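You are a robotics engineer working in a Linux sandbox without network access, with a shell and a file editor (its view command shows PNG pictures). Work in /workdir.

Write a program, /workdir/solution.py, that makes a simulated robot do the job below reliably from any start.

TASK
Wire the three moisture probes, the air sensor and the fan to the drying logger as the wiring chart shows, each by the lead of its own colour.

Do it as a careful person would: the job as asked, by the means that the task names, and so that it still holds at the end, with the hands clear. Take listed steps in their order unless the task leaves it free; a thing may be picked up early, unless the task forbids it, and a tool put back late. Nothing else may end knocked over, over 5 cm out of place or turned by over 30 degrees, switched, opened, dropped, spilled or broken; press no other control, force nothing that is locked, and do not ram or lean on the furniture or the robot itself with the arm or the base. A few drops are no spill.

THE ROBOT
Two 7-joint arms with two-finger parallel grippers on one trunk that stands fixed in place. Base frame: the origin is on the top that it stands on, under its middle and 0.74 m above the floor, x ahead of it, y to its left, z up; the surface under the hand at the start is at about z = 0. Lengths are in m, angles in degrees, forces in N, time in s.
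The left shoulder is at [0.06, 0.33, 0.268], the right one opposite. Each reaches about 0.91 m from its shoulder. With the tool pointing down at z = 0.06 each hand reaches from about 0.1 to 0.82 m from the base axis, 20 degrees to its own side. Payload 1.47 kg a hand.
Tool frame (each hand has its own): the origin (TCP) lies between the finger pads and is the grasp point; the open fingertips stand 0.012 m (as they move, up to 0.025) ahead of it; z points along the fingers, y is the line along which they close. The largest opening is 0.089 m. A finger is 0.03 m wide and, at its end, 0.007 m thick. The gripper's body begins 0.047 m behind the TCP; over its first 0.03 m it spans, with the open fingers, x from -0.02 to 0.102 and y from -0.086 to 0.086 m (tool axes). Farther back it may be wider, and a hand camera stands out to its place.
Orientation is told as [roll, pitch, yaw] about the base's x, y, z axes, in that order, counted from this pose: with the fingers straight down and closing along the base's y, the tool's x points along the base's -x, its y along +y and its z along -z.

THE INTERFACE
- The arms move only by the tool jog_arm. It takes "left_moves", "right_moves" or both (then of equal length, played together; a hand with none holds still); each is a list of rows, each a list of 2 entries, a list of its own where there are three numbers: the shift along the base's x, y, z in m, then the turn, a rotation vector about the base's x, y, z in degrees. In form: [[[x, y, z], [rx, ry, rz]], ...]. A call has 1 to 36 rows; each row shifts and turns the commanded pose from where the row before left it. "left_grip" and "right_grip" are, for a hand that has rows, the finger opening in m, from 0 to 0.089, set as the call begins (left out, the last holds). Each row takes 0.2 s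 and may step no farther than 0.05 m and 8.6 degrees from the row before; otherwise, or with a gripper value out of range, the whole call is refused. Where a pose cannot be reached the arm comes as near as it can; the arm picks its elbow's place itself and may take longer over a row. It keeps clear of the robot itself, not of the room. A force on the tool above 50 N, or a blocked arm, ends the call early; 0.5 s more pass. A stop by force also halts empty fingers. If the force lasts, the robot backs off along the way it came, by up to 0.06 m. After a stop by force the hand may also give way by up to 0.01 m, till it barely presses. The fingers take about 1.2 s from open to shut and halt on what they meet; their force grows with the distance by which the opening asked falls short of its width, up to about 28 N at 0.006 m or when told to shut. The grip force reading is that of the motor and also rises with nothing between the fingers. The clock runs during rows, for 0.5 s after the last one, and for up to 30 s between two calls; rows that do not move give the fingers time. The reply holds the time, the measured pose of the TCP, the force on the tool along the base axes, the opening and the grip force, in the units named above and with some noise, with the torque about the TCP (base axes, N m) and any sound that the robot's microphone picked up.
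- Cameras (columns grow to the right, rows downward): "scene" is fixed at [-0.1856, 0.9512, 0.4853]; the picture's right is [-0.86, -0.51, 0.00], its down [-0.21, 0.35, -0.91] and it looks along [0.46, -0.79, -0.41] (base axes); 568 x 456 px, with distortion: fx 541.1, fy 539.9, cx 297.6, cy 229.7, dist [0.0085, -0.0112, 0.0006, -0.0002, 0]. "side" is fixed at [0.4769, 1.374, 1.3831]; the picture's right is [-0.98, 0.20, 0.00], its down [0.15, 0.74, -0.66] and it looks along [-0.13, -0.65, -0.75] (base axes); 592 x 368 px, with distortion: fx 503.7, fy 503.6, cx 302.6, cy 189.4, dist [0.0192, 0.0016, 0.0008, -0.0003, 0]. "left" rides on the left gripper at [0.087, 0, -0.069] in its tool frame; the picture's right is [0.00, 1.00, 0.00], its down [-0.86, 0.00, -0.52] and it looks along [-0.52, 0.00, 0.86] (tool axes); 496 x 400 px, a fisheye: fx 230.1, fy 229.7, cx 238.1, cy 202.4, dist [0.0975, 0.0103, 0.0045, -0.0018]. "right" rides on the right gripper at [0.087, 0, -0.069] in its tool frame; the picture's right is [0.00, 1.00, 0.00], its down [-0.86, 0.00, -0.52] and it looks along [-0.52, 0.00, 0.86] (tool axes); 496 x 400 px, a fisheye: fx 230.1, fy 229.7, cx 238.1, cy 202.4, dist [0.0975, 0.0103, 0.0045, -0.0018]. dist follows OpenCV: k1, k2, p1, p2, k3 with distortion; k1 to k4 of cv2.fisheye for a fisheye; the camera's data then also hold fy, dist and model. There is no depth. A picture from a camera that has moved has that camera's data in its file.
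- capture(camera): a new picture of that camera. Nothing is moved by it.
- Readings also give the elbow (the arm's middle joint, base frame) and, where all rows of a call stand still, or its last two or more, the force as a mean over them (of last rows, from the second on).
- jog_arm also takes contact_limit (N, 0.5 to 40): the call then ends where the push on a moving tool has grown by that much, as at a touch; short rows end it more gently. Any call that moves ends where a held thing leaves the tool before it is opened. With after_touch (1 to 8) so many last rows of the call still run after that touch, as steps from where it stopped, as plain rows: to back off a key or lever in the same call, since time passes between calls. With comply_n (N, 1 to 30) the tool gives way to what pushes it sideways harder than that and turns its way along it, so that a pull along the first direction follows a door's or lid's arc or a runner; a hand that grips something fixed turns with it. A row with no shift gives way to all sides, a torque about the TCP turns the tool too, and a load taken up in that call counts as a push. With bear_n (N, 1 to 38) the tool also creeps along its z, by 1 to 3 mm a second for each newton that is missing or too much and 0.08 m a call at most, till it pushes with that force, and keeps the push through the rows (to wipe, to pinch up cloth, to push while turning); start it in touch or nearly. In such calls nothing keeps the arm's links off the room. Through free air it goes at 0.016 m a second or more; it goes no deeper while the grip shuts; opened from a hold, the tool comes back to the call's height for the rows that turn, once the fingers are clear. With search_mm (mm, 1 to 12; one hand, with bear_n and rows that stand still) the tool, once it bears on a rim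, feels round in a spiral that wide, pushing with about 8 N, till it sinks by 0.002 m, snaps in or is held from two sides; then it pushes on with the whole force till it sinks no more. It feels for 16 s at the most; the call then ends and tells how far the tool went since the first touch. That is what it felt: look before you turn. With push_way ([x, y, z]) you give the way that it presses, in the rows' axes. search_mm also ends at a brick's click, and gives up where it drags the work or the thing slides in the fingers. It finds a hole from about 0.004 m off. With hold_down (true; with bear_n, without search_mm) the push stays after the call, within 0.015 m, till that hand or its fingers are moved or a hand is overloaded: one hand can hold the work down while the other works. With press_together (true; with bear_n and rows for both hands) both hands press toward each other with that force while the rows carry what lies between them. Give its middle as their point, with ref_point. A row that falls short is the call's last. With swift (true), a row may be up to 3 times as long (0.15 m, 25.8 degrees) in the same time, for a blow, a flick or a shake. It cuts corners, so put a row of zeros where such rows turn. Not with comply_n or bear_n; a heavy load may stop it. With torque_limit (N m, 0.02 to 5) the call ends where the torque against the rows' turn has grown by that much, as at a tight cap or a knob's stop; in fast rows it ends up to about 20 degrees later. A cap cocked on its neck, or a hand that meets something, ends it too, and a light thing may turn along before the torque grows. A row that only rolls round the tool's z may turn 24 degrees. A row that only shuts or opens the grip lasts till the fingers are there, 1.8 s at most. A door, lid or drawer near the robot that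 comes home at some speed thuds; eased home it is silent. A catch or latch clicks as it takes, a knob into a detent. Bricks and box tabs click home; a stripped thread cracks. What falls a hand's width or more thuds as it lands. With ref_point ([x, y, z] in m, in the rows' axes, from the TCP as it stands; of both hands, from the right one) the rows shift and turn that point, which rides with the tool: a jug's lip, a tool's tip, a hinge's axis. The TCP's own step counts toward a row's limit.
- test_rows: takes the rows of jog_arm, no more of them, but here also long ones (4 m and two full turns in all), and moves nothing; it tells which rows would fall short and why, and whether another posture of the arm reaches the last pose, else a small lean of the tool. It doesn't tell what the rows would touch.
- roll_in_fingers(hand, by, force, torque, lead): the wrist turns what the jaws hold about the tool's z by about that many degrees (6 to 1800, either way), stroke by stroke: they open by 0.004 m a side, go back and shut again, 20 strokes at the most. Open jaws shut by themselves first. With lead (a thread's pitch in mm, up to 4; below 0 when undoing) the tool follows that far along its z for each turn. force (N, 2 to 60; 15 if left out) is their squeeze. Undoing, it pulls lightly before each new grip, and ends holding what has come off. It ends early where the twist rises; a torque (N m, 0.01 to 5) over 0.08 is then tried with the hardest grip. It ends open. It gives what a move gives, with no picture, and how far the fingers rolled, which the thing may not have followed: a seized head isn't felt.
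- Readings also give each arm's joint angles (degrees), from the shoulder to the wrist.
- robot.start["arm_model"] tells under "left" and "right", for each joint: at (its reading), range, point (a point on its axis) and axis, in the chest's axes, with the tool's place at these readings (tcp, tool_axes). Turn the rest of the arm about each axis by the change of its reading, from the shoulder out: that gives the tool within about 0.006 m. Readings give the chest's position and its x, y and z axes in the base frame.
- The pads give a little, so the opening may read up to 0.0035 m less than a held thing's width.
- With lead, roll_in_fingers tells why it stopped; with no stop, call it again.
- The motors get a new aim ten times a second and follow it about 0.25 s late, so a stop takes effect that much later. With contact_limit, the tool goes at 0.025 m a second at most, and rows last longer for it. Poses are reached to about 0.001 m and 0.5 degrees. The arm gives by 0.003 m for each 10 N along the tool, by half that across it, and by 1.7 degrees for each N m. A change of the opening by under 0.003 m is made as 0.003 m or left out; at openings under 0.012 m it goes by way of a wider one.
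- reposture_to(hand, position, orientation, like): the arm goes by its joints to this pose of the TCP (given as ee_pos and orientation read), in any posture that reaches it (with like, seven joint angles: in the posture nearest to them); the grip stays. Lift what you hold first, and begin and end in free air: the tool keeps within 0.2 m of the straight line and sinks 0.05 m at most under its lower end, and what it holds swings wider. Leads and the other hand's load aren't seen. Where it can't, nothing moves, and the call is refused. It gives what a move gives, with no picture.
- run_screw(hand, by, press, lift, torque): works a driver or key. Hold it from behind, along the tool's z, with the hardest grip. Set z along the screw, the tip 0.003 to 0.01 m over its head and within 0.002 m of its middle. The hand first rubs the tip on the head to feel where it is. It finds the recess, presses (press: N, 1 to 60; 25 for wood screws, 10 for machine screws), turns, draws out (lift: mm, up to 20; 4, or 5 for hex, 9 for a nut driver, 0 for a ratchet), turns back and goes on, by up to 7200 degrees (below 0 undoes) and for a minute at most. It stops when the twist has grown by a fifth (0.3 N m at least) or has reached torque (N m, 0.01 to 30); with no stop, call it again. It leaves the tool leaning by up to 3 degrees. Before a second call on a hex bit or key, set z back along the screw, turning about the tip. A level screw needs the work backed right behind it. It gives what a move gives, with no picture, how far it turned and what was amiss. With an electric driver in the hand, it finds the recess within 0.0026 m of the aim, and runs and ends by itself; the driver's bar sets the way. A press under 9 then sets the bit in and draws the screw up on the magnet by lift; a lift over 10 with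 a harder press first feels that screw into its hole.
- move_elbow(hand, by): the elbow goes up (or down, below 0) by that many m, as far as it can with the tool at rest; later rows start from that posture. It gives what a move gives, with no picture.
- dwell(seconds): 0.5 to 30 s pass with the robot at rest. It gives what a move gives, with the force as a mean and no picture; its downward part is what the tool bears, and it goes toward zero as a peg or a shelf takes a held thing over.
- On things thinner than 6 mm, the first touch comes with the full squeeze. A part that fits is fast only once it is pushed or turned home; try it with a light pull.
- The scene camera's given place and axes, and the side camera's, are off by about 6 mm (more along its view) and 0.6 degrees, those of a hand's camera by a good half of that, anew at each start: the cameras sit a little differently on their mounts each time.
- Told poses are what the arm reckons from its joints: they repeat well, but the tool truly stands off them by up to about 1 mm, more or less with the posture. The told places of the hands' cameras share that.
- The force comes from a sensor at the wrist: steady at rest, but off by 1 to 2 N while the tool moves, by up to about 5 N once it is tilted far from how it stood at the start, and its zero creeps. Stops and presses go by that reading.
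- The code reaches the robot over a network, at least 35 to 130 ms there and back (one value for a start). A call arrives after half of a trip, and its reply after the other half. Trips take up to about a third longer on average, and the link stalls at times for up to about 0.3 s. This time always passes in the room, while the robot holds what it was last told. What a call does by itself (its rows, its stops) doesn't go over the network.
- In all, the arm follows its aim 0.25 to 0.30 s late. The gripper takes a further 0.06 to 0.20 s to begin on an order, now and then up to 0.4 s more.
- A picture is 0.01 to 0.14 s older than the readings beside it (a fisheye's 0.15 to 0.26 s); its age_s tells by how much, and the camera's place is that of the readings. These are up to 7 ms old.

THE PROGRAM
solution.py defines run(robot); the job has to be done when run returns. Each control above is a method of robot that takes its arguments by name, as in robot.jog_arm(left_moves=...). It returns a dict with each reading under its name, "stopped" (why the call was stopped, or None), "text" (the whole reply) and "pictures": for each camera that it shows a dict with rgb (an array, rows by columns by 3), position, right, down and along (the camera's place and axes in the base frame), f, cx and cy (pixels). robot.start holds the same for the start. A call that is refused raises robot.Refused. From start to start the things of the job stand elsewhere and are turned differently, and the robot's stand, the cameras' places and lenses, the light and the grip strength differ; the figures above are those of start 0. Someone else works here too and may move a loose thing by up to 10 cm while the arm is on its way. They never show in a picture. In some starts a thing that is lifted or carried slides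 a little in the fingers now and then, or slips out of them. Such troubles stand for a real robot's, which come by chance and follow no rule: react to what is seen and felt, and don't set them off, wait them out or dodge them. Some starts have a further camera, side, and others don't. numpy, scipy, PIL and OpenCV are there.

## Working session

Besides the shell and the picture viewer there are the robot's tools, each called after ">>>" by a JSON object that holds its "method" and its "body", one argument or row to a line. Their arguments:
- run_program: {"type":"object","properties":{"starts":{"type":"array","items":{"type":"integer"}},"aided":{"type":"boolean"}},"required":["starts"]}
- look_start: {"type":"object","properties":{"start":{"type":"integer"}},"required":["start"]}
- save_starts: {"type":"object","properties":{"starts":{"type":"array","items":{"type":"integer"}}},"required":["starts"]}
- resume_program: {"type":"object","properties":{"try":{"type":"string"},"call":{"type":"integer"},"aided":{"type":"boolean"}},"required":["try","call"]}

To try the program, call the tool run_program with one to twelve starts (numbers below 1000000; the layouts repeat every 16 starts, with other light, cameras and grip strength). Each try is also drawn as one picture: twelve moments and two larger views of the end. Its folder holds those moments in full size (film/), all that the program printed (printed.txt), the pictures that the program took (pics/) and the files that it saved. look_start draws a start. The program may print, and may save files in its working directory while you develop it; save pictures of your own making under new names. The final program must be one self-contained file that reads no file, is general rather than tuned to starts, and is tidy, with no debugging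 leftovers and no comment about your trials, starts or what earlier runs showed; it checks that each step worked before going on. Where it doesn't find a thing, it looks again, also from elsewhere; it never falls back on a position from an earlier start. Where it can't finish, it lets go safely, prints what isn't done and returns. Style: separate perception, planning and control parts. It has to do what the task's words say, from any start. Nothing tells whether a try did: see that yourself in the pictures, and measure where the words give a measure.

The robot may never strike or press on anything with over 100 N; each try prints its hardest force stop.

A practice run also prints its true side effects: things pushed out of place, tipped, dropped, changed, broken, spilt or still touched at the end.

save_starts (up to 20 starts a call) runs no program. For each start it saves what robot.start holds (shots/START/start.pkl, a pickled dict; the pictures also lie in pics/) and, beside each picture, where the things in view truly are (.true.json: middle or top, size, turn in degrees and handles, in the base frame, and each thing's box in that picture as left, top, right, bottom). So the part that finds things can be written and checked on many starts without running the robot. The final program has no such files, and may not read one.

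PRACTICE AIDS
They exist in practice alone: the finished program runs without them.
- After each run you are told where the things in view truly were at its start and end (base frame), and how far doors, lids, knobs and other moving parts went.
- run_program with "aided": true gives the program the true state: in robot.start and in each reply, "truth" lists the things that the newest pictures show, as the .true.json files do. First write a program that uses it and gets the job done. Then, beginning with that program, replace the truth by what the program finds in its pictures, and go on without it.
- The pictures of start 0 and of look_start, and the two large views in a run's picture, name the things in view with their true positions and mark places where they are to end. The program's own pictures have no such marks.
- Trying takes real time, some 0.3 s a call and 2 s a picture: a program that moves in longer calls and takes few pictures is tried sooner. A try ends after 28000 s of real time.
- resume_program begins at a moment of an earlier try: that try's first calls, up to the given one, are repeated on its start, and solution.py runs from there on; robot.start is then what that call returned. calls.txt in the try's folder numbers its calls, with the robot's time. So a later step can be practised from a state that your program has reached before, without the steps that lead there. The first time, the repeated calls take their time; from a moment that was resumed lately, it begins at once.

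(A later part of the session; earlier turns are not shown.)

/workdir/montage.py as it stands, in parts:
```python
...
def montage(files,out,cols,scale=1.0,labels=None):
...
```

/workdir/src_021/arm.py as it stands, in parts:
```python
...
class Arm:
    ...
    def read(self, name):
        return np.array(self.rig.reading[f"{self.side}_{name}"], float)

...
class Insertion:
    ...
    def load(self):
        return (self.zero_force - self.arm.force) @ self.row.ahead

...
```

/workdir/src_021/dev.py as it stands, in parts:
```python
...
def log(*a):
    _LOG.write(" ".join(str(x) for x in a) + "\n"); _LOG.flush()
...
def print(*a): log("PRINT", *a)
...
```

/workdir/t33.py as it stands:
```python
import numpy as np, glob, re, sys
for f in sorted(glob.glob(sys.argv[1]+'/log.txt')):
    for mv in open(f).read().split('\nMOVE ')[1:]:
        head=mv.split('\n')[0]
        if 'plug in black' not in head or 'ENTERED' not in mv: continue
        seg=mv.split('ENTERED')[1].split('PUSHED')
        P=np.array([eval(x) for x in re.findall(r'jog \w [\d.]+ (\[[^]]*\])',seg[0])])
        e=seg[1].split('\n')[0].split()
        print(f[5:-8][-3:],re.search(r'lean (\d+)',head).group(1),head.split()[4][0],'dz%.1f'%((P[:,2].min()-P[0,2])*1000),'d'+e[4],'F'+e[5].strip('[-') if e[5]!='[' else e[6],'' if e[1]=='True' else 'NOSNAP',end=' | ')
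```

>>> {"method": "run_program", "body": {
  "starts": [1014,1020,1021,1022,1023]
}}

```text
start 1014: the program ran to its end; ended at 3435 s after 1697 calls; force stops 0; side effects: none; picture: runs/034_start1014/film.png
truly, at the start (base frame, m): blue lead middle [0.231, 0.387, 0.003]; blue plug middle [0.336, 0.442, 0.007], turned -94.0 degrees; blue plug middle [0.326, 0.316, 0.007], turned -94.0 degrees; white lead middle [0.231, 0.152, 0.003]; white plug middle [0.307, 0.241, 0.007], turned -72.0 degrees; white plug middle [0.345, 0.121, 0.007], turned -72.0 degrees; red lead middle [0.202, 0.012, 0.003]; red plug middle [0.304, 0.074, 0.007], turned -87.0 degrees; red plug middle [0.3, -0.052, 0.007], turned -93.0 degrees; black lead middle [0.274, -0.104, 0.003]; black plug middle [0.337, -0.013, 0.007], turned -70.0 degrees; black plug middle [0.381, -0.131, 0.007], turned -69.0 degrees; yellow lead middle [0.283, -0.288, 0.003]; yellow plug middle [0.397, -0.255, 0.007], turned -106.0 degrees; yellow plug middle [0.361, -0.376, 0.007], turned -106.0 degrees; wiring chart middle [0.655, -0.139, 0.169], turned -93.0 degrees
truly, at the end (base frame, m): blue lead middle [0.303, 0.151, 0.031]; blue plug middle [0.395, 0.285, 0.045], turned -90.0 degrees; blue plug middle [0.395, 0.088, 0.045], turned 90.0 degrees; white lead middle [0.292, -0.104, 0.024]; white plug middle [0.395, -0.2, 0.045], turned -90.0 degrees; white plug middle [0.395, -0.044, 0.045], turned -90.0 degrees; red lead middle [0.293, 0.222, 0.019]; red plug middle [0.395, 0.044, 0.045], turned -90.0 degrees; red plug middle [0.395, 0.38, 0.045], turned 90.0 degrees; black lead middle [0.292, -0.205, 0.032]; black plug middle [0.385, -0.32, 0.045], turned 90.0 degrees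; black plug middle [0.385, -0.088, 0.045], turned 90.0 degrees; yellow lead middle [0.298, 0.123, 0.029]; yellow plug middle [0.395, 0.19, 0.045], turned 90.0 degrees; yellow plug middle [0.395, 0.0, 0.045], turned -90.0 degrees

start 1020: the program ran to its end; ended at 2259 s after 1110 calls; force stops 0; side effects: none; picture: runs/034_start1020/film.png
truly, at the start (base frame, m): blue lead middle [0.216, 0.307, 0.003]; blue plug middle [0.291, 0.398, 0.007], turned -72.0 degrees; blue plug middle [0.331, 0.279, 0.007], turned -71.0 degrees; white lead middle [0.255, 0.108, 0.004]; white plug middle [0.371, 0.143, 0.007], turned -101.0 degrees; white plug middle [0.347, 0.019, 0.007], turned -101.0 degrees; red lead middle [0.218, 0.018, 0.003]; red plug middle [0.318, 0.083, 0.007], turned -89.0 degrees; red plug middle [0.32, -0.043, 0.007], turned -89.0 degrees; black lead middle [0.258, -0.161, 0.003]; black plug middle [0.345, -0.094, 0.007], turned -88.0 degrees; black plug middle [0.35, -0.22, 0.007], turned -88.0 degrees; yellow lead middle [0.266, -0.406, 0.003]; yellow plug middle [0.318, -0.3, 0.007], turned -58.0 degrees; yellow plug middle [0.385, -0.407, 0.007], turned -58.0 degrees; wiring chart middle [0.649, -0.172, 0.169], turned -89.0 degrees
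truly, at the end (base frame, m): blue lead middle [0.288, 0.188, 0.02]; blue plug middle [0.395, 0.088, 0.045], turned 90.0 degrees; blue plug middle [0.395, 0.285, 0.045], turned -90.0 degrees; white lead middle [0.289, -0.123, 0.03]; white plug middle [0.395, -0.2, 0.045], turned -90.0 degrees; white plug middle [0.395, -0.044, 0.045], turned -90.0 degrees; red lead middle [0.292, 0.184, 0.03]; red plug middle [0.395, 0.38, 0.045], turned -90.0 degrees; red plug middle [0.395, 0.044, 0.045], turned 90.0 degrees; black lead middle [0.296, -0.206, 0.015]; black plug middle [0.385, -0.088, 0.045], turned -90.0 degrees; black plug middle [0.385, -0.32, 0.045], turned -90.0 degrees; yellow lead middle [0.3, 0.128, 0.026]; yellow plug middle [0.395, 0.19, 0.045], turned 90.0 degrees; yellow plug middle [0.395, 0.0, 0.045], turned -90.0 degrees

start 1021: the program ran to its end; ended at 2011 s after 1026 calls; force stops 0; side effects: none; picture: runs/034_start1021/film.png
truly, at the start (base frame, m): blue lead middle [0.121, 0.486, 0.003]; blue plug middle [0.178, 0.59, 0.007], turned -61.0 degrees; blue plug middle [0.239, 0.479, 0.007], turned -61.0 degrees; white lead middle [0.239, 0.371, 0.003]; white plug middle [0.345, 0.423, 0.007], turned -96.0 degrees; white plug middle [0.333, 0.298, 0.007], turned -96.0 degrees; red lead middle [0.238, 0.195, 0.003]; red plug middle [0.338, 0.26, 0.007], turned -89.0 degrees; red plug middle [0.34, 0.134, 0.007], turned -89.0 degrees; black lead middle [0.157, 0.066, 0.003]; black plug middle [0.219, 0.156, 0.007], turned -69.0 degrees; black plug middle [0.263, 0.039, 0.007], turned -69.0 degrees; yellow lead middle [0.229, -0.182, 0.003]; yellow plug middle [0.303, -0.09, 0.007], turned -71.0 degrees;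 yellow plug middle [0.344, -0.209, 0.007], turned -71.0 degrees; wiring chart middle [0.649, 0.106, 0.169], turned -83.0 degrees
truly, at the end (base frame, m): blue lead middle [0.307, 0.354, 0.019]; blue plug middle [0.395, 0.485, 0.045], turned -90.0 degrees; blue plug middle [0.395, 0.288, 0.045], turned 90.0 degrees; white lead middle [0.271, 0.054, 0.055]; white plug middle [0.395, 0.0, 0.045], turned 90.0 degrees; white plug middle [0.395, 0.156, 0.045], turned -90.0 degrees; red lead middle [0.292, 0.387, 0.032]; red plug middle [0.395, 0.244, 0.045], turned -90.0 degrees; red plug middle [0.395, 0.58, 0.045], turned 90.0 degrees; black lead middle [0.29, -0.006, 0.021]; black plug middle [0.385, -0.12, 0.045], turned 90.0 degrees; black plug middle [0.385, 0.112, 0.045], turned -90.0 degrees; yellow lead middle [0.299, 0.328, 0.029]; yellow plug middle [0.395, 0.39, 0.045], turned 90.0 degrees; yellow plug middle [0.395, 0.2, 0.045], turned -90.0 degrees

start 1022: the program ran to its end; ended at 2074 s after 1065 calls; force stops 0; side effects: none; picture: runs/034_start1022/film.png
truly, at the start (base frame, m): blue lead middle [0.123, 0.03, 0.003]; blue plug middle [0.214, 0.106, 0.007], turned -83.0 degrees; blue plug middle [0.231, -0.019, 0.007], turned -83.0 degrees; white lead middle [0.189, -0.147, 0.003]; white plug middle [0.283, -0.074, 0.007], turned -84.0 degrees; white plug middle [0.296, -0.2, 0.007], turned -84.0 degrees; red lead middle [0.217, -0.305, 0.003]; red plug middle [0.314, -0.236, 0.007], turned -87.0 degrees; red plug middle [0.321, -0.362, 0.007], turned -87.0 degrees; black lead middle [0.15, -0.486, 0.003]; black plug middle [0.21, -0.394, 0.007], turned -68.0 degrees; black plug middle [0.258, -0.51, 0.007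], turned -68.0 degrees; yellow lead middle [0.277, -0.75, 0.003]; yellow plug middle [0.343, -0.652, 0.007], turned -66.0 degrees; yellow plug middle [0.394, -0.767, 0.007], turned -66.0 degrees
truly, at the end (base frame, m): blue lead middle [0.294, -0.112, 0.014]; blue plug middle [0.395, -0.015, 0.045], turned -90.0 degrees; blue plug middle [0.395, -0.212, 0.045], turned -90.0 degrees; white lead middle [0.287, -0.413, 0.022]; white plug middle [0.395, -0.5, 0.045], turned 90.0 degrees; white plug middle [0.395, -0.344, 0.045], turned -90.0 degrees; red lead middle [0.292, -0.089, 0.02]; red plug middle [0.395, 0.08, 0.045], turned -90.0 degrees; red plug middle [0.395, -0.256, 0.045], turned -90.0 degrees; black lead middle [0.293, -0.505, 0.021]; black plug middle [0.385, -0.62, 0.045], turned 90.0 degrees; black plug middle [0.385, -0.388, 0.045], turned -90.0 degrees; yellow lead middle [0.288, -0.189, 0.026]; yellow plug middle [0.395, -0.3, 0.045], turned -90.0 degrees; yellow plug middle [0.395, -0.11, 0.045], turned -90.0 degrees

start 1023: the program ran to its end; ended at 2858 s after 1409 calls; force stops 0; side effects: none; picture: runs/034_start1023/film.png
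truly, at the start (base frame, m): blue lead middle [0.239, 0.385, 0.003]; blue plug middle [0.351, 0.423, 0.007], turned -104.0 degrees; blue plug middle [0.321, 0.3, 0.007], turned -104.0 degrees; white lead middle [0.2, 0.193, 0.003]; white plug middle [0.3, 0.257, 0.007], turned -90.0 degrees; white plug middle [0.301, 0.131, 0.007], turned -90.0 degrees; red lead middle [0.22, 0.035, 0.003]; red plug middle [0.332, 0.074, 0.007], turned -103.0 degrees; red plug middle [0.303, -0.049, 0.007], turned -103.0 degrees; black lead middle [0.261, -0.082, 0.003]; black plug middle [0.32, 0.02, 0.007], turned -68.0 degrees; black plug middle [0.366, -0.097, 0.007], turned -68.0 degrees; yellow lead middle [0.244, -0.391, 0.003]; yellow plug middle [0.346, -0.33, 0.007], turned -91.0 degrees; yellow plug middle [0.343, -0.456, 0.007], turned -91.0 degrees; wiring chart middle [0.627, -0.08, 0.169], turned -87.0 degrees
truly, at the end (base frame, m): blue lead middle [0.295, 0.16, 0.03]; blue plug middle [0.395, 0.285, 0.045], turned -90.0 degrees; blue plug middle [0.395, 0.088, 0.045], turned 90.0 degrees; white lead middle [0.296, -0.104, 0.027]; white plug middle [0.395, -0.2, 0.045], turned -90.0 degrees; white plug middle [0.395, -0.044, 0.045], turned 90.0 degrees; red lead middle [0.293, 0.226, 0.018]; red plug middle [0.395, 0.044, 0.045], turned -90.0 degrees; red plug middle [0.395, 0.38, 0.045], turned 90.0 degrees; black lead middle [0.294, -0.211, 0.015]; black plug middle [0.385, -0.088, 0.045], turned -90.0 degrees; black plug middle [0.384, -0.32, 0.044], turned -90.0 degrees; yellow lead middle [0.253, 0.073, 0.033]; yellow plug middle [0.395, 0.19, 0.045], turned 90.0 degrees; yellow plug middle [0.395, 0.0, 0.045], turned -90.0 degrees
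```

```bash
cd /workdir; for s in 1014 1023; do echo == $s; grep -E "^(MOVE|PRINT|PUSHED|POKED|ENTERED|TAKEN|PROT black)" runs/034_start$s/log.txt | awk '/MOVE/{b=($0~/black/)} b||/PRINT/' | cut -c1-170; grep SOCKETS runs/034_start$s/log.txt | grep -o "('bla.*"; done; python3 t33.py 'runs/034_*'
```

```text
== 1014
MOVE 217.1 stow black right lean 0.0 at [ 0.3331 -0.0157  0.026 ] to None hang [ 0.3596 -0.4604  0.68  ]
TAKEN -0.0 0.0145
MOVE 1837.3 plug in black right lean 0.0 at [ 0.3147 -0.4651  0.026 ] to ('logger', array([ 0.4001, -0.0883,  0.0453])) hang [ 0.34   -0.2303  0.68  ]
TAKEN -0.1 0.014
POKED black False (15.0, 0.0038) 3.9 [-8.1  0.2  0.6]
ENTERED black 3.9
PUSHED black True (24.0, 0.012) 10.4 [-26.9  -1.    2.7]
PROT black logger 28.8
MOVE 2021.9 plug in black right lean 22.0 at [ 0.2724 -0.2164  0.0298] to ('black', array([ 0.3998, -0.3199,  0.0454]))  [ 0.343  -0.3198  0.068 ]
TAKEN 0.3 0.014
POKED black False (15.0, 0.0038) 5.8 [ 0.  -0.1 -0.1]
ENTERED black 5.8
PUSHED black False (24.0, 0.012) 7.6 [-24.    1.    1.8]
PUSHED black False (42.0, -0.012499999999999997) -12.2 [-0.1  0.1  0.2]
PROT black logger 28.8
MOVE 2170.5 plug in black right lean 22.0 at [ 0.3617 -0.3197  0.0298] to ('black', array([ 0.3998, -0.3199,  0.0454]))  [ 0.343  -0.3198  0.068 ]
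TAKEN 0.1 0.014
POKED black False (15.0, 0.0038) -4.3 [-15.1   0.1  -1.2]
POKED black False (15.0, 0.0038) -3.9 [-16.4  -0.2  -0.8]
POKED black False (15.0, 0.0038) -3.5 [-15.9  -0.2   0.4]
POKED black False (15.0, 0.0038) -3.6 [-16.   -0.5  -0.1]
POKED black False (15.0, 0.0038) -3.4 [-15.2  -0.6   2. ]
POKED black False (15.0, 0.0038) -3.3 [-16.3  -0.3  -1. ]
POKED black False (15.0, 0.0038) -3.2 [-15.   -1.2  -1.9]
POKED black False (15.0, 0.0038) -3.1 [-15.8  -0.2   0.3]
POKED black False (15.0, 0.0038) -3.2 [-15.7  -0.6  -0.1]
POKED black False (15.0, 0.0038) -3.1 [-15.4   0.1  -1.2]
PRINT Trying again: the black plug did not find its socket.
PROT black logger 28.8
MOVE 2504.6 shift black right lean 0.0 at [ 0.3015 -0.2718  0.026 ] to None  [ 0.2957 -0.4003  0.026 ]
TAKEN -0.2 0.014
PROT black logger 28.8
MOVE 2612.7 plug in black right lean 22.0 at [ 0.2901 -0.39    0.0298] to ('black', array([ 0.3998, -0.3199,  0.0454]))  [ 0.343  -0.3198  0.068 ]
TAKEN 7.1 0.0131
PRINT Trying again: the black plug is not held squarely.
PROT black logger 28.8
MOVE 2718.6 shift black right lean 0.0 at [ 0.29   -0.2919  0.026 ] to None  [ 0.2957 -0.4003  0.026 ]
TAKEN -0.2 0.014
PROT black logger 28.8
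MOVE 2821.2 unplug black right lean 0.0 at [ 0.3811 -0.0883  0.0641] to ('logger', array([ 0.4001, -0.0883,  0.0453]))  [ 0.2063 -0.0701  0.026 ]
MOVE 2919.1 plug in black right lean 0.0 at [ 0.2074 -0.0696  0.026 ] to ('logger', array([ 0.4001, -0.0883,  0.0453])) hang [ 0.34   -0.2303  0.68  ]
TAKEN -0.0 0.014
POKED black False (15.0, 0.0038) 4.4 [-9.8  0.7  1. ]
ENTERED black 4.4
PUSHED black True (24.0, 0.012) 10.8 [-24.4  -0.8   2.8]
PROT black logger 28.8
MOVE 3101.9 shift black left lean 0.0 at [ 0.2831 -0.2159  0.026 ] to None  [ 0.1863 -0.0601  0.026 ]
TAKEN 0.3 0.0145
PROT black logger 27.9
MOVE 3198.4 shift black left lean 0.0 at [ 0.1873 -0.06    0.026 ] to None  [ 0.2563 -0.1002  0.026 ]
TAKEN 3.5 0.014
PROT black logger 27.8
MOVE 3285.4 plug in black right lean 22.0 at [ 0.2477 -0.0993  0.0298] to ('black', array([ 0.3998, -0.3199,  0.0454]))  [ 0.343  -0.3198  0.068 ]
TAKEN 0.2 0.0145
POKED black False (15.0, 0.0038) 4.4 [-5.  -1.5 -0.5]
ENTERED black 4.4
PUSHED black True (24.0, 0.012) 11.8 [-20.9  -1.2   2.1]
PROT black logger 28.8
PROT black black 28.8
PRINT All five leads are plugged in as the chart shows.
('bla', [399.8, -319.9, 45.4])] {'left': [1.88, -0.55, -0.46, -0.12, -0.08, 0.25], 'right': [5.42, -3.44, -2.74, -0.05, 0.33, 0.26]}
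== 1023
MOVE 346.2 plug in black right lean 0.0 at [0.3155 0.0181 0.026 ] to ('logger', array([ 0.3996, -0.0875,  0.045 ])) hang [ 0.3399 -0.2294  0.68  ]
TAKEN 0.5 0.0144
POKED black False (15.0, 0.0038) 4.4 [-2.8 -0.2  0.6]
ENTERED black 4.4
PUSHED black True (24.0, 0.012) 11.2 [-20.   -0.6   2.3]
PROT black logger 28.9
MOVE 531.9 plug in black right lean 22.0 at [ 0.2834 -0.2229  0.0298] to ('black', array([ 0.4003, -0.3196,  0.0451]))  [ 0.3435 -0.3196  0.0677]
TAKEN 0.3 0.0144
POKED black False (15.0, 0.0038) 4.1 [-6.4  0.   1. ]
ENTERED black 4.1
PUSHED black False (24.0, 0.012) 12.6 [-21.   -0.2  -0.3]
PUSHED black True (42.0, -0.012499999999999997) -1.4 [ 0.2 -0.1  0.6]
PROT black logger 28.9
PROT black black 30.9
PRINT Trying again: the white plug did not find its socket.
PRINT Trying again: the white plug is not held squarely.
PRINT Trying again: the right hand was held up.
PRINT All five leads are plugged in as the chart shows.
('bla', [400.3, -319.6, 45.1])] {'left': [-1.94, 2.42, 2.02, 0.25, 0.02, -0.45], 'right': [4.08, 0.82, -3.22, -0.08, -0.01, -0.24]}
014 0 r dz-0.5 d10.4 F26.9  | 014 22 r dz-0.1 d7.6 F24. NOSNAP | 014 0 r dz-0.5 d10.8 F24.4  | 014 22 r dz-0.3 d11.8 F20.9  | 020 0 r dz0.0 d11.8 F28.1  | 020 22 r dz-0.3 d12.5 F20.5  | 021 0 l dz-0.1 d10.5 F20.1  | 021 22 r dz0.0 d11.8 F20.7  | 022 0 r dz-0.2 d10.0 F20.1  | 022 22 r dz-1.5 d11.0 F22.6  | 023 0 r dz-0.2 d11.2 F20.  | 023 22 r dz-1.2 d12.6 F21. NOSNAP | 
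```

```bash
cd /workdir && cat > showins.py <<'E'
import sys,re
L=open(sys.argv[1]+'/log.txt').read().split('\nMOVE ')
for mv in L:
    if mv.startswith(sys.argv[2]):
        ls=mv.split('\n'); print(ls[0][:120]); on=False; extra=''
        for l in ls:
            if l.startswith('TAKEN'): on=True; print(l)
            if l.startswith('SURVEY') or l.startswith('LOOK') and on: break
            if l.startswith('    ') and ('heard' in l or 'stopped' in l): extra=(re.findall(r"heard[^']*",l) or [''])[0]+(' STOP '+l.split('): ')[1][:28] if 'stopped' in l else '')
            if on and l.startswith('AIM'):
                v=[float(x) for x in re.findall(r'-?\d+\.\d*',l)]
                if v[2]<90: print('aim %.1f %.1f %.1f p%.1f | pose %.1f %.1f %.1f p%.1f y%.1f| F %.1f %.1f %.1f Ty %.2f w%.1f g%.0f'%(v[0],v[1],v[2],v[4],v[6],v[7],v[8],v[10],v[11],v[12],v[13],v[14],v[16],v[18]*1000,v[19]),extra)
                extra=''
            elif on and l[:3] in('POK','PUS','ENT','PRI'): print(l)
E
python3 showins.py runs/034_start1014 2021.9; python3 showins.py runs/034_start1023 531.9
```

```text
2021.9 plug in black right lean 22.0 at [ 0.2724 -0.2164  0.0298] to ('black', array([ 0.3998, -0.3199,  0.0454]))  [ 0.
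TAKEN 0.3 0.014
aim 343.0 -319.8 68.0 p-22.0 | pose 343.2 -320.4 67.4 p-21.7 y0.2| F -1.0 -1.8 0.0 Ty -0.16 w14.0 g28 
aim 343.0 -319.8 68.3 p-22.0 | pose 343.1 -319.5 68.5 p-22.3 y-0.3| F -1.4 -2.0 -0.5 Ty -0.23 w14.0 g28 
aim 358.0 -319.9 68.3 p-22.0 | pose 357.8 -319.4 68.9 p-22.3 y-0.3| F -1.4 -1.9 -0.2 Ty -0.20 w14.0 g28 
aim 366.8 -319.9 68.3 p-22.0 | pose 366.7 -319.5 68.7 p-22.3 y-0.3| F -1.4 -2.2 -0.2 Ty -0.22 w14.0 g28 
aim 366.8 -319.9 68.3 p-22.0 | pose 366.7 -319.5 68.7 p-22.3 y-0.3| F -1.3 -2.1 -0.2 Ty -0.22 w14.0 g28 
aim 368.9 -320.1 68.3 p-21.9 | pose 368.8 -319.8 68.4 p-22.3 y-0.3| F -1.4 -2.0 -0.3 Ty -0.19 w14.0 g28 
POKED black False (15.0, 0.0038) 5.8 [ 0.  -0.1 -0.1]
ENTERED black 5.8
aim 368.9 -320.1 68.3 p-21.9 | pose 368.8 -319.8 68.4 p-22.3 y-0.3| F -1.4 -2.0 -0.3 Ty -0.22 w14.0 g28 
aim 370.9 -320.2 68.4 p-21.8 | pose 370.5 -319.7 68.7 p-22.2 y-0.3| F -1.7 -1.7 -0.4 Ty -0.13 w14.0 g28 
aim 373.0 -320.2 68.4 p-21.6 | pose 370.7 -319.9 69.2 p-21.4 y0.1| F -6.4 -2.1 0.3 Ty -0.14 w14.0 g28 
aim 374.8 -320.3 68.4 p-21.9 | pose 370.7 -319.9 68.8 p-21.4 y0.1| F -10.0 -2.3 1.7 Ty -0.09 w14.0 g28 
aim 374.7 -320.3 68.9 p-22.3 | pose 370.6 -319.8 68.6 p-21.8 y0.1| F -8.0 -2.6 -0.7 Ty -0.09 w14.0 g28 
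aim 376.6 -320.5 68.6 p-22.5 | pose 370.5 -319.6 68.5 p-22.0 y-0.4| F -12.2 -2.6 1.6 Ty -0.06 w14.0 g28 
aim 376.6 -320.8 69.2 p-22.5 | pose 370.6 -319.7 68.5 p-22.0 y0.0| F -10.8 -0.8 -0.9 Ty -0.04 w14.0 g27 
aim 378.5 -320.5 68.9 p-22.7 | pose 370.6 -319.7 68.4 p-21.9 y-0.1| F -16.6 -3.3 3.8 Ty -0.07 w14.0 g28 
aim 378.4 -321.0 70.2 p-22.9 | pose 370.6 -319.9 68.6 p-21.7 y0.1| F -13.2 -1.0 -2.0 Ty 0.10 w14.0 g28 
aim 378.4 -320.7 69.5 p-23.0 | pose 370.5 -319.9 68.4 p-22.0 y0.2| F -14.5 -1.4 0.7 Ty 0.01 w14.0 g28 
aim 380.3 -320.4 69.8 p-23.1 | pose 370.5 -319.7 68.3 p-22.2 y-0.3| F -18.3 -3.0 2.5 Ty 0.05 w14.0 g27 
aim 380.3 -320.8 70.7 p-23.1 | pose 370.5 -319.8 68.4 p-22.1 y-0.1| F -16.9 -1.7 0.1 Ty 0.10 w14.0 g28 
aim 382.3 -320.8 70.8 p-23.1 | pose 370.6 -319.9 68.5 p-21.8 y0.2| F -19.3 -1.4 -1.3 Ty 0.18 w14.0 g28 
aim 384.3 -320.5 70.4 p-23.3 | pose 370.7 -319.7 68.5 p-21.6 y0.0| F -25.3 -4.1 3.2 Ty 0.13 w14.0 g28 
aim 384.1 -321.3 71.4 p-23.7 | pose 370.6 -319.8 68.3 p-22.0 y0.0| F -23.0 -2.6 -0.1 Ty 0.17 w14.0 g28 
aim 385.1 -321.6 71.3 p-23.9 | pose 370.6 -319.8 68.4 p-22.0 y0.0| F -24.9 -2.8 1.1 Ty 0.21 w14.0 g28 
aim 385.1 -321.9 71.7 p-24.0 | pose 370.6 -319.9 68.4 p-22.0 y0.1| F -25.4 -0.9 1.5 Ty 0.18 w14.0 g28 
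PUSHED black False (24.0, 0.012) 7.6 [-24.    1.    1.8]
aim 370.6 -319.9 68.4 p-22.0 | pose 370.6 -319.9 69.5 p-22.1 y-0.0| F -2.0 -2.0 -0.2 Ty -0.20 w14.0 g28 
aim 370.6 -319.9 68.4 p-22.0 | pose 370.5 -319.8 69.4 p-22.1 y-0.0| F -1.4 -2.1 -0.2 Ty -0.18 w26.0 g0 
aim 333.0 -319.8 61.0 p-22.0 | pose 332.3 -319.5 62.2 p-22.1 y-0.6| F -1.2 -2.2 -0.2 Ty -0.19 w26.0 g0 
aim 333.0 -319.8 61.0 p-22.0 | pose 332.7 -319.6 62.0 p-22.1 y-0.6| F -1.1 -2.4 -0.2 Ty -0.19 w9.9 g0 
aim 346.5 -319.6 62.0 p-22.1 | pose 346.4 -319.6 62.9 p-22.1 y-0.6| F -1.5 -2.3 -0.3 Ty -0.23 w9.9 g0 
aim 346.5 -319.6 62.0 p-22.1 | pose 346.5 -319.7 63.0 p-22.1 y-0.6| F -1.4 -2.3 -0.3 Ty -0.24 w9.9 g0 
aim 348.5 -319.8 61.9 p-22.1 | pose 349.0 -319.6 62.5 p-22.2 y-0.6| F -1.2 -2.2 -0.1 Ty -0.20 w9.9 g0 
aim 350.5 -319.9 62.0 p-22.1 | pose 350.8 -319.6 62.8 p-22.1 y-0.6| F -1.2 -2.2 0.0 Ty -0.19 w9.9 g0 
PUSHED black False (42.0, -0.012499999999999997) -12.2 [-0.1  0.1  0.2]
aim 348.8 -319.6 62.8 p-22.1 | pose 349.8 -319.4 63.6 p-22.1 y-0.6| F -1.2 -2.2 -0.2 Ty -0.19 w9.9 g0 
aim 349.8 -319.4 63.6 p-22.1 | pose 350.0 -319.7 64.4 p-22.2 y-0.6| F -1.1 -2.3 0.0 Ty -0.17 w9.9 g0 
aim 349.8 -319.4 63.6 p-22.1 | pose 350.8 -319.6 64.6 p-22.2 y-1.1| F -1.3 -2.2 0.0 Ty -0.19 w26.0 g0 
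531.9 plug in black right lean 22.0 at [ 0.2834 -0.2229  0.0298] to ('black', array([ 0.4003, -0.3196,  0.0451]))  [ 0.3
TAKEN 0.3 0.0144
aim 343.5 -319.6 67.7 p-22.0 | pose 343.9 -319.6 67.5 p-21.6 y-0.1| F 0.0 -1.2 0.6 Ty 0.04 w14.4 g28 
aim 343.5 -319.6 68.0 p-22.0 | pose 343.6 -319.1 68.0 p-22.1 y0.3| F -0.1 -0.9 0.9 Ty 0.06 w14.4 g28 
aim 358.5 -319.6 68.0 p-22.0 | pose 358.2 -319.4 68.3 p-22.1 y0.3| F 0.6 -0.6 0.4 Ty 0.10 w14.4 g28 
aim 367.3 -319.6 68.0 p-22.0 | pose 366.3 -319.3 68.0 p-22.0 y0.4| F -1.9 0.2 0.5 Ty 0.15 w14.4 g28 
aim 367.3 -319.6 68.0 p-22.0 | pose 366.3 -319.3 68.0 p-21.9 y0.3| F -2.2 0.1 0.5 Ty 0.13 w14.4 g28 
aim 369.2 -319.2 68.0 p-22.1 | pose 367.2 -318.4 67.8 p-21.9 y-0.1| F -4.2 -0.8 -0.2 Ty 0.08 w14.4 g28 
aim 371.1 -319.3 67.6 p-22.4 | pose 367.6 -318.3 67.4 p-21.8 y-0.1| F -5.9 -0.6 1.4 Ty 0.04 w14.4 g28 
POKED black False (15.0, 0.0038) 4.1 [-6.4  0.   1. ]
ENTERED black 4.1
aim 371.1 -319.3 67.6 p-22.4 | pose 367.6 -318.3 67.4 p-21.8 y-0.1| F -5.8 -0.6 1.3 Ty 0.11 w14.4 g28 
aim 373.0 -319.4 67.8 p-22.6 | pose 368.2 -319.1 67.1 p-22.0 y0.2| F -8.8 -1.6 1.0 Ty 0.20 w14.4 g28 
aim 375.0 -319.6 68.0 p-22.7 | pose 369.3 -319.5 66.9 p-22.0 y0.2| F -10.6 -1.4 2.2 Ty 0.16 w14.4 g28 
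aim 374.9 -319.7 68.5 p-22.9 | pose 369.3 -319.2 66.9 p-22.1 y-0.2| F -10.1 -0.6 0.2 Ty 0.25 w14.4 g28 
aim 376.9 -319.7 68.4 p-23.0 | pose 369.5 -319.1 66.8 p-22.2 y0.1| F -12.4 -0.7 1.2 Ty 0.27 w14.4 g28 
aim 378.9 -319.8 68.8 p-23.0 | pose 370.2 -319.2 66.4 p-22.0 y0.0| F -14.3 -1.5 1.6 Ty 0.39 w14.4 g28 
aim 380.9 -320.2 69.7 p-23.0 | pose 370.4 -319.4 66.8 p-21.6 y0.1| F -15.5 -0.5 -0.2 Ty 0.35 w14.4 g28 
aim 382.8 -320.0 69.4 p-23.4 | pose 371.4 -319.3 66.2 p-21.9 y0.1| F -17.8 -1.2 0.2 Ty 0.49 w14.4 g28 
aim 384.6 -320.2 70.0 p-23.4 | pose 372.4 -319.6 66.2 p-21.8 y0.2| F -18.9 -0.5 0.1 Ty 0.51 w14.4 g28 
aim 386.2 -320.0 70.6 p-23.5 | pose 374.5 -319.2 67.6 p-22.1 y-0.2| F -18.0 -1.2 -1.0 Ty 0.45 w14.4 g28 
aim 388.1 -320.3 70.0 p-23.6 | pose 375.1 -319.5 67.0 p-21.9 y-0.2| F -20.2 -0.8 0.7 Ty 0.51 w14.4 g28 
aim 389.3 -320.4 70.1 p-23.7 | pose 376.1 -319.2 67.3 p-21.8 y-0.2| F -20.4 -0.8 0.0 Ty 0.59 w14.4 g28 
PUSHED black False (24.0, 0.012) 12.6 [-21.   -0.2  -0.3]
aim 376.1 -319.2 67.3 p-21.8 | pose 376.1 -319.2 67.5 p-21.9 y-0.1| F -1.1 -0.7 0.7 Ty 0.07 w14.4 g28 
aim 376.1 -319.2 67.3 p-21.8 | pose 376.1 -319.2 67.5 p-21.9 y-0.1| F -0.2 -0.8 0.6 Ty 0.03 w26.1 g0 
aim 333.5 -319.6 60.7 p-22.0 | pose 332.7 -319.1 60.6 p-22.0 y0.3| F 0.0 -0.7 1.0 Ty 0.06 w26.1 g0 
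aim 333.5 -319.6 60.7 p-22.0 | pose 333.3 -319.2 61.1 p-22.0 y0.4| F 0.2 -0.5 0.8 Ty 0.08 w9.9 g0 
aim 344.1 -319.4 60.9 p-22.0 | pose 344.1 -319.4 60.9 p-22.0 y0.3| F -0.5 -0.9 0.8 Ty 0.06 w9.9 g0  STOP the force on the tool change
aim 344.1 -319.4 60.9 p-22.0 | pose 344.0 -319.4 60.9 p-22.0 y0.3| F -0.5 -1.1 0.8 Ty 0.05 w9.9 g0 
aim 346.1 -319.6 60.8 p-22.1 | pose 344.3 -319.4 60.7 p-21.8 y0.4| F -3.6 -1.0 1.9 Ty 0.09 w10.5 g0 
aim 348.1 -319.7 61.2 p-22.1 | pose 344.5 -319.1 60.7 p-21.5 y0.2| F -6.1 -2.2 1.3 Ty 0.14 w10.5 g1 
aim 348.0 -320.3 61.1 p-22.4 | pose 344.1 -319.9 60.2 p-22.2 y0.3| F -5.2 -0.3 0.8 Ty 0.11 w10.5 g1 
aim 350.0 -320.1 61.3 p-22.4 | pose 344.2 -319.9 60.0 p-22.0 y0.3| F -8.7 -1.4 2.4 Ty 0.19 w10.5 g1 
aim 350.0 -320.3 62.4 p-22.3 | pose 344.2 -320.0 60.0 p-21.9 y0.3| F -8.0 -1.1 0.5 Ty 0.17 w10.8 g1 
aim 352.0 -320.4 62.6 p-22.4 | pose 344.4 -319.5 60.4 p-21.5 y-0.1| F -11.0 -1.2 0.7 Ty 0.24 w10.8 g0 
aim 353.9 -320.7 62.3 p-22.6 | pose 344.6 -319.6 60.0 p-21.3 y-0.1| F -14.5 -0.6 2.3 Ty 0.28 w10.8 g1 
aim 353.9 -320.8 63.0 p-22.9 | pose 344.5 -319.6 59.8 p-21.7 y0.1| F -14.5 -1.2 0.5 Ty 0.31 w10.8 g0 
aim 355.8 -321.1 63.3 p-23.0 | pose 344.5 -320.0 59.9 p-21.7 y0.2| F -16.0 0.0 0.2 Ty 0.36 w10.8 g1 
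aim 357.8 -320.8 63.5 p-23.2 | pose 344.6 -320.0 60.0 p-21.6 y0.2| F -19.2 -1.2 1.5 Ty 0.37 w10.8 g0 
aim 359.8 -320.9 64.1 p-23.3 | pose 344.8 -319.9 59.7 p-21.3 y0.2| F -22.6 -0.7 2.9 Ty 0.38 w10.8 g1 
aim 359.7 -320.9 65.3 p-23.5 | pose 344.9 -319.9 60.2 p-21.4 y-0.1| F -21.4 -0.2 -0.6 Ty 0.45 w10.8 g1 
aim 361.6 -320.7 64.7 p-23.9 | pose 344.9 -319.6 60.1 p-21.5 y0.2| F -25.0 -2.2 2.5 Ty 0.49 w11.1 g2 
aim 361.6 -321.4 65.5 p-23.9 | pose 344.9 -319.8 60.1 p-21.7 y0.1| F -25.1 0.2 1.1 Ty 0.53 w11.1 g1 
aim 363.6 -321.0 66.0 p-23.9 | pose 345.0 -319.8 60.2 p-21.5 y0.1| F -28.4 -1.4 2.5 Ty 0.55 w11.1 g2 
aim 363.6 -321.3 66.7 p-24.0 | pose 346.5 -320.8 62.6 p-22.2 y-0.4| F -26.6 -2.3 3.5 Ty 0.43 w10.8 g14 
aim 363.6 -322.1 67.8 p-23.8 | pose 346.7 -321.0 63.3 p-21.7 y0.0| F -25.2 -2.4 2.8 Ty 0.51 w10.8 g14 
aim 363.6 -322.7 68.5 p-23.8 | pose 359.7 -322.0 70.0 p-23.7 y0.3| F -23.3 -1.1 4.3 Ty 0.14 w10.5 g1 heard: snap
aim 362.1 -320.7 70.1 p-23.7 | pose 362.1 -320.7 70.1 p-23.7 y0.0| F 0.4 -0.6 1.3 Ty 0.11 w10.5 g0  STOP the held thing left the tool
PUSHED black True (42.0, -0.012499999999999997) -1.4 [ 0.2 -0.1  0.6]
aim 360.1 -320.7 70.1 p-23.7 | pose 360.1 -321.5 70.3 p-23.7 y-0.1| F 0.4 -0.7 1.1 Ty 0.10 w9.9 g0 
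aim 360.1 -321.5 70.3 p-23.7 | pose 360.1 -321.5 70.3 p-23.7 y-0.1| F 0.6 -0.8 1.1 Ty 0.17 w9.9 g1 
aim 360.1 -321.5 70.3 p-23.7 | pose 360.1 -321.5 70.2 p-23.7 y-0.1| F 0.6 -1.0 0.7 Ty 0.15 w26.1 g0 
```

```bash
cd /workdir && grep -E "^(MOVE|CLOSE|SURVEY|TAKEN)" runs/034_start1014/log.txt | awk '/MOVE 1837.3/{b=1} b' | cut -c1-170; python3 - <<'E'
import json,glob,re,cv2
from montage import montage
fs=[]
for f in glob.glob('runs/034_start1014/pics/*.json'):
    if f.endswith('true.json'): continue
    n=int(f.split('/')[-1].split('_')[0]); d=json.load(open(f)); p=d['position']
    if n>900 and p[2]<0.2: fs.append((n,f[:-4]+'png',p))
fs.sort(); print([(n,[round(x,2) for x in p]) for n,_,p in fs])
ims=[cv2.imread(f)[100:260,160:320] for _,f,_ in fs]
montage(ims,'tmp/m.png',4,2.4,[str(n) for n,_,_ in fs])
E
ls runs/034_start1014/pics | grep true | head -3; sed -n 1,122p src/see3.py
```

```text
MOVE 1837.3 plug in black right lean 0.0 at [ 0.3147 -0.4651  0.026 ] to ('logger', array([ 0.4001, -0.0883,  0.0453])) hang [ 0.34   -0.2303  0.68  ]
CLOSE black [ 0.3211 -0.4658  0.0073] -10.0 0.93 0
TAKEN -0.1 0.014
SURVEY 11 2021.9 hhhhhhhhhe {'black': [([0.285, -0.215], 8, 0.8, 0)]}
MOVE 2021.9 plug in black right lean 22.0 at [ 0.2724 -0.2164  0.0298] to ('black', array([ 0.3998, -0.3199,  0.0454]))  [ 0.343  -0.3198  0.068 ]
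CLOSE black [ 0.2931 -0.2137  0.0073] 8.0 0.83 1
TAKEN 0.3 0.014
SURVEY 12 2170.5 hhhhhhhhhe {'black': [([0.374, -0.321], -8, 0.68, 0)]}
MOVE 2170.5 plug in black right lean 22.0 at [ 0.3617 -0.3197  0.0298] to ('black', array([ 0.3998, -0.3199,  0.0454]))  [ 0.343  -0.3198  0.068 ]
CLOSE black [ 0.3679 -0.3204  0.0073] -6.0 0.73 0
TAKEN 0.1 0.014
SURVEY 13 2504.6 hhhhhhhhhe {'black': [([0.305, -0.272], -6, 0.79, 0)]}
MOVE 2504.6 shift black right lean 0.0 at [ 0.3015 -0.2718  0.026 ] to None  [ 0.2957 -0.4003  0.026 ]
CLOSE black [ 0.309  -0.2723  0.0073] -6.0 0.89 0
TAKEN -0.2 0.014
SURVEY 14 2612.7 hhhhhhhhhe {'black': [([0.299, -0.398], -42, 0.79, 0)]}
MOVE 2612.7 plug in black right lean 22.0 at [ 0.2901 -0.39    0.0298] to ('black', array([ 0.3998, -0.3199,  0.0454]))  [ 0.343  -0.3198  0.068 ]
CLOSE black [ 0.3062 -0.4042  0.0073] -44.0 0.75 0
TAKEN 7.1 0.0131
SURVEY 15 2718.6 hhhhhhhhhe {'black': [([0.294, -0.293], -12, 0.76, 0)]}
MOVE 2718.6 shift black right lean 0.0 at [ 0.29   -0.2919  0.026 ] to None  [ 0.2957 -0.4003  0.026 ]
CLOSE black [ 0.2964 -0.2923  0.0073] -10.0 0.88 0
TAKEN -0.2 0.014
SURVEY 16 2821.2 hhhhhhhhhe {'black': [([0.297, -0.398], -42, 0.78, 0)]}
MOVE 2821.2 unplug black right lean 0.0 at [ 0.3811 -0.0883  0.0641] to ('logger', array([ 0.4001, -0.0883,  0.0453]))  [ 0.2063 -0.0701  0.026 ]
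SURVEY 17 2919.1 hhhhhhhehe {'black': [([0.211, -0.069], 14, 0.84, 0), ([0.291, -0.375], -36, 0.77, 0)]}
MOVE 2919.1 plug in black right lean 0.0 at [ 0.2074 -0.0696  0.026 ] to ('logger', array([ 0.4001, -0.0883,  0.0453])) hang [ 0.34   -0.2303  0.68  ]
CLOSE black [ 0.2113 -0.0686  0.0073] 14.0 0.93 0
TAKEN -0.0 0.014
SURVEY 18 3101.9 hhhhhhhhhe {'black': [([0.287, -0.215], 10, 0.79, 0)]}
MOVE 3101.9 shift black left lean 0.0 at [ 0.2831 -0.2159  0.026 ] to None  [ 0.1863 -0.0601  0.026 ]
CLOSE black [ 0.2896 -0.2142  0.0073] 10.0 0.9 0
TAKEN 0.3 0.0145
SURVEY 19 3198.4 hhhhhhhhhe {'black': [([0.191, -0.06], 0, 0.8, 1)]}
MOVE 3198.4 shift black left lean 0.0 at [ 0.1873 -0.06    0.026 ] to None  [ 0.2563 -0.1002  0.026 ]
CLOSE black [ 0.1893 -0.06    0.0073] 0.0 0.71 1
TAKEN 3.5 0.014
SURVEY 20 3285.4 hhhhhhhhhe {'black': [([0.26, -0.097], 10, 0.72, 0)]}
MOVE 3285.4 plug in black right lean 22.0 at [ 0.2477 -0.0993  0.0298] to ('black', array([ 0.3998, -0.3199,  0.0454]))  [ 0.343  -0.3198  0.068 ]
CLOSE black [ 0.2593 -0.0977  0.0073] 8.0 0.84 0
TAKEN 0.2 0.0145
SURVEY 21 3426.3 hhhhhhhhhh {}
[(949, [0.23, -0.45, 0.19]), (1034, [0.17, -0.23, 0.15]), (1115, [0.26, -0.3, 0.15]), (1326, [0.22, -0.26, 0.19]), (1380, [0.21, -0.32, 0.15]), (1435, [0.21, -0.27, 0.19]), (1533, [0.12, -0.09, 0.19]), (1611, [0.2, -0.23, 0.19]), (1663, [0.1, -0.06, 0.19]), (1706, [0.14, -0.12, 0.15])]


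# ----------------------------------------------------------------------------
# Perception: the leads on the table
# ----------------------------------------------------------------------------
BODY_RADIUS, BODY_LENGTH = 0.00725, 0.030
PIN_LENGTH = {colour: 0.0095 if colour == "black" else 0.030 for colour in COLOURS}
TINTS = {"red": (1.0, 0.03), "yellow": (0.36, -0.81), "blue": (-0.21, 0.58)}  # log red/green, blue/green over the table's
LIGHTNESS = {"white": 0.52, "black": -0.7}
BARE = len(COLOURS)
CLEAN, AMONG_CABLES, COVERED = range(3)
LEAST_SCORE = 0.6


class Shares:
    """A view taken apart: for each pixel, how much of each lead's colour it holds and whether it is bare table."""

    def __init__(self, view):
        self.view = view
        logs = np.log(cv2.GaussianBlur(view.rgb, (0, 0), 0.6) + 6.0)
        smooth = cv2.GaussianBlur(logs, (0, 0), 1.5)
        greenness = smooth[..., 1] - (smooth[..., 0] + smooth[..., 2]) / 2
        table = (greenness > 0.07) & (greenness < 0.22) & (np.abs(smooth[..., 0] - smooth[..., 2]) < 0.25)
        weight = cv2.erode(table.astype(np.float32), disc(2))[..., None]
        sums = cv2.resize(np.dstack([logs * weight, weight]), None, fx=0.25, fy=0.25, interpolation=cv2.INTER_AREA)
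        sums = cv2.GaussianBlur(sums, (0, 0), 3) + 0.02 * cv2.GaussianBlur(sums, (0, 0), 12) + 1e-4 * sums.mean(axis=(0, 1))
        logs -= cv2.resize(sums[..., :3] / (sums[..., 3:] + 1e-12), logs.shape[1::-1])
        tint, lightness = logs[..., [0, 2]] - logs[..., 1:2], logs[..., 1]
        strength = np.linalg.norm(tint, axis=2)
        layers = {}
        for colour, pure in TINTS.items():
            along = tint @ pure / np.linalg.norm(pure)
            layers[colour] = np.where(along > 0.86 * strength, along / np.linalg.norm(pure), 0.0)
        tinted = np.clip((np.max(list(layers.values()), axis=0) - 0.3) / 0.15, 0.0, 1.0)
        for colour, pure in LIGHTNESS.items():
            layers[colour] = (1.0 - tinted) * lightness / pure
        colours = np.clip(np.dstack([layers[colour] for colour in COLOURS]), 0.0, 1.0)
        bare = (colours.max(axis=2) < 0.45) & (cv2.GaussianBlur(strength, (0, 0), 1.0) < 0.11)
        self.layers = np.dstack([colours, bare]).astype(np.float32)

    def at(self, points):
        """The shares at a grid of points (all zero where out of sight)."""
        pixels = self.view.project(points).astype(np.float32)
        shares = cv2.remap(self.layers, pixels[..., 0], pixels[..., 1], cv2.INTER_LINEAR)
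        return shares * self.view.shows(pixels)[..., None]

    def around(self, centre, yaw, along, across):
        """The shares on a level patch in a plug's own axes, given in millimetres."""
        return self.at(grid(centre, heading(yaw) / 1000, heading(yaw + 90) / 1000, along, across))


@dataclass
class Plug:
    colour: str
    centre: np.ndarray  # of its body
    yaw: float  # the way its pin points
    score: float
    clutter: int = CLEAN


def plug_template(colour):
    """Weighted marks (along, across, layer, weight) that add up to about 1 on a plug."""
    own, black = COLOURS.index(colour), COLOURS.index("black")
    parts = [(range(-13, 16, 2), (-5, -2, 2, 5), own, 0.75),
             (range(-13, 16, 4), (-12, -10, 10, 12), own, -0.45),
             ((-20, -18, 19, 21), (-6, 6), own, -0.25),
             ((-20, -18), (-1, 1), black, 0.15),
             ((-30, -34, -38), (0,), own, 0.15),
             ((28, 32, 36), (0,), own, -0.15)]
    return np.array([(a, n, layer, weight / len(along) / len(across))
                     for along, across, layer, weight in parts for a in along for n in across])


def fit_plug(shares, colour, centre, reach, yaws):
    """The plug that fits best within `reach` millimetres of a point."""
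    marks, half = plug_template(colour), reach + 45
    span = np.arange(-half, half + 1)
    patch = shares.around(centre, 0.0, span, span)
    layers = marks[:, 2].astype(int)
    best, yaws = np.zeros(2), np.asarray(yaws, float)
    for shifts, turns in ((np.arange(-reach, reach + 1, 2.0), None), (np.arange(-2, 2.1, 0.5), np.arange(-8, 8.1, 2.0))):
        yaws = yaws if turns is None else yaw + turns
        places = (best[0] + shifts + 1j * (best[1] + shifts[:, None])).ravel()
        spots = places[:, None, None] + np.exp(1j * np.radians(yaws))[:, None] * (marks[:, 0] + 1j * marks[:, 1])
        scores = np.zeros(spots.shape[:2])
        for layer in set(layers):
            some = spots[..., layers == layer]
            scores += ndimage.map_coordinates(patch[..., layer], [some.imag + half, some.real + half], order=1) @ marks[layers == layer, 3]
        place, turn = np.unravel_index(scores.argmax(), scores.shape)
        best, yaw = np.array([places[place].real, places[place].imag]), yaws[turn]
    return Plug(colour, centre + np.append(best, 0.0) / 1000, wrap(yaw), scores.max())


def clutter_at(shares, plug):
    """Whether the fingers can take a plug cleanly, only from above other cables, or not at all."""
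    own = COLOURS.index(plug.colour)
    foreign = [layer for layer in range(BARE) if layer != own]
    body = shares.around(plug.centre, plug.yaw, np.arange(-11, 13), np.arange(-4, 5))
    if np.count_nonzero(body[..., foreign].max(axis=2) > 0.55) > 12:
        return COVERED
    clutter = CLEAN
    for side in (-1, 1):
        flank = shares.around(plug.centre, plug.yaw, np.arange(-19, 13), side * np.arange(7, 24))
        flank[:5, :, [own, COLOURS.index("black")]] = 0.0
        taken = (flank[..., :BARE].max(axis=2) > 0.6).astype(np.uint8)
        if cv2.erode(taken, disc(4), borderValue=0).any():
            return COVERED
        if np.count_nonzero(taken[:13]) > 12:
            clutter = AMONG_CABLES
    return clutter


def solid_cells(layers, colour, cell):
    """The cells of a map at which something as thick as a plug's body has this colour, the likeliest first."""
    own, core = layers[..., COLOURS.index(colour)], disc(round(0.006 / cell))
    solid = cv2.filter2D(own, -1, core / core.sum()) - 0.5 * cv2.blur(own, (19, 19))
    solid[cv2.blur(layers[..., BARE], (35, 35)) < 0.25] = 0.0
    cells = []
    while len(cells) < 12 and solid.max() > 0.42:
        cells.append(np.unravel_index(solid.argmax(), solid.shape))
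        cv2.circle(solid, cells[-1][::-1], 9, 0.0, -1)
    return cells
```

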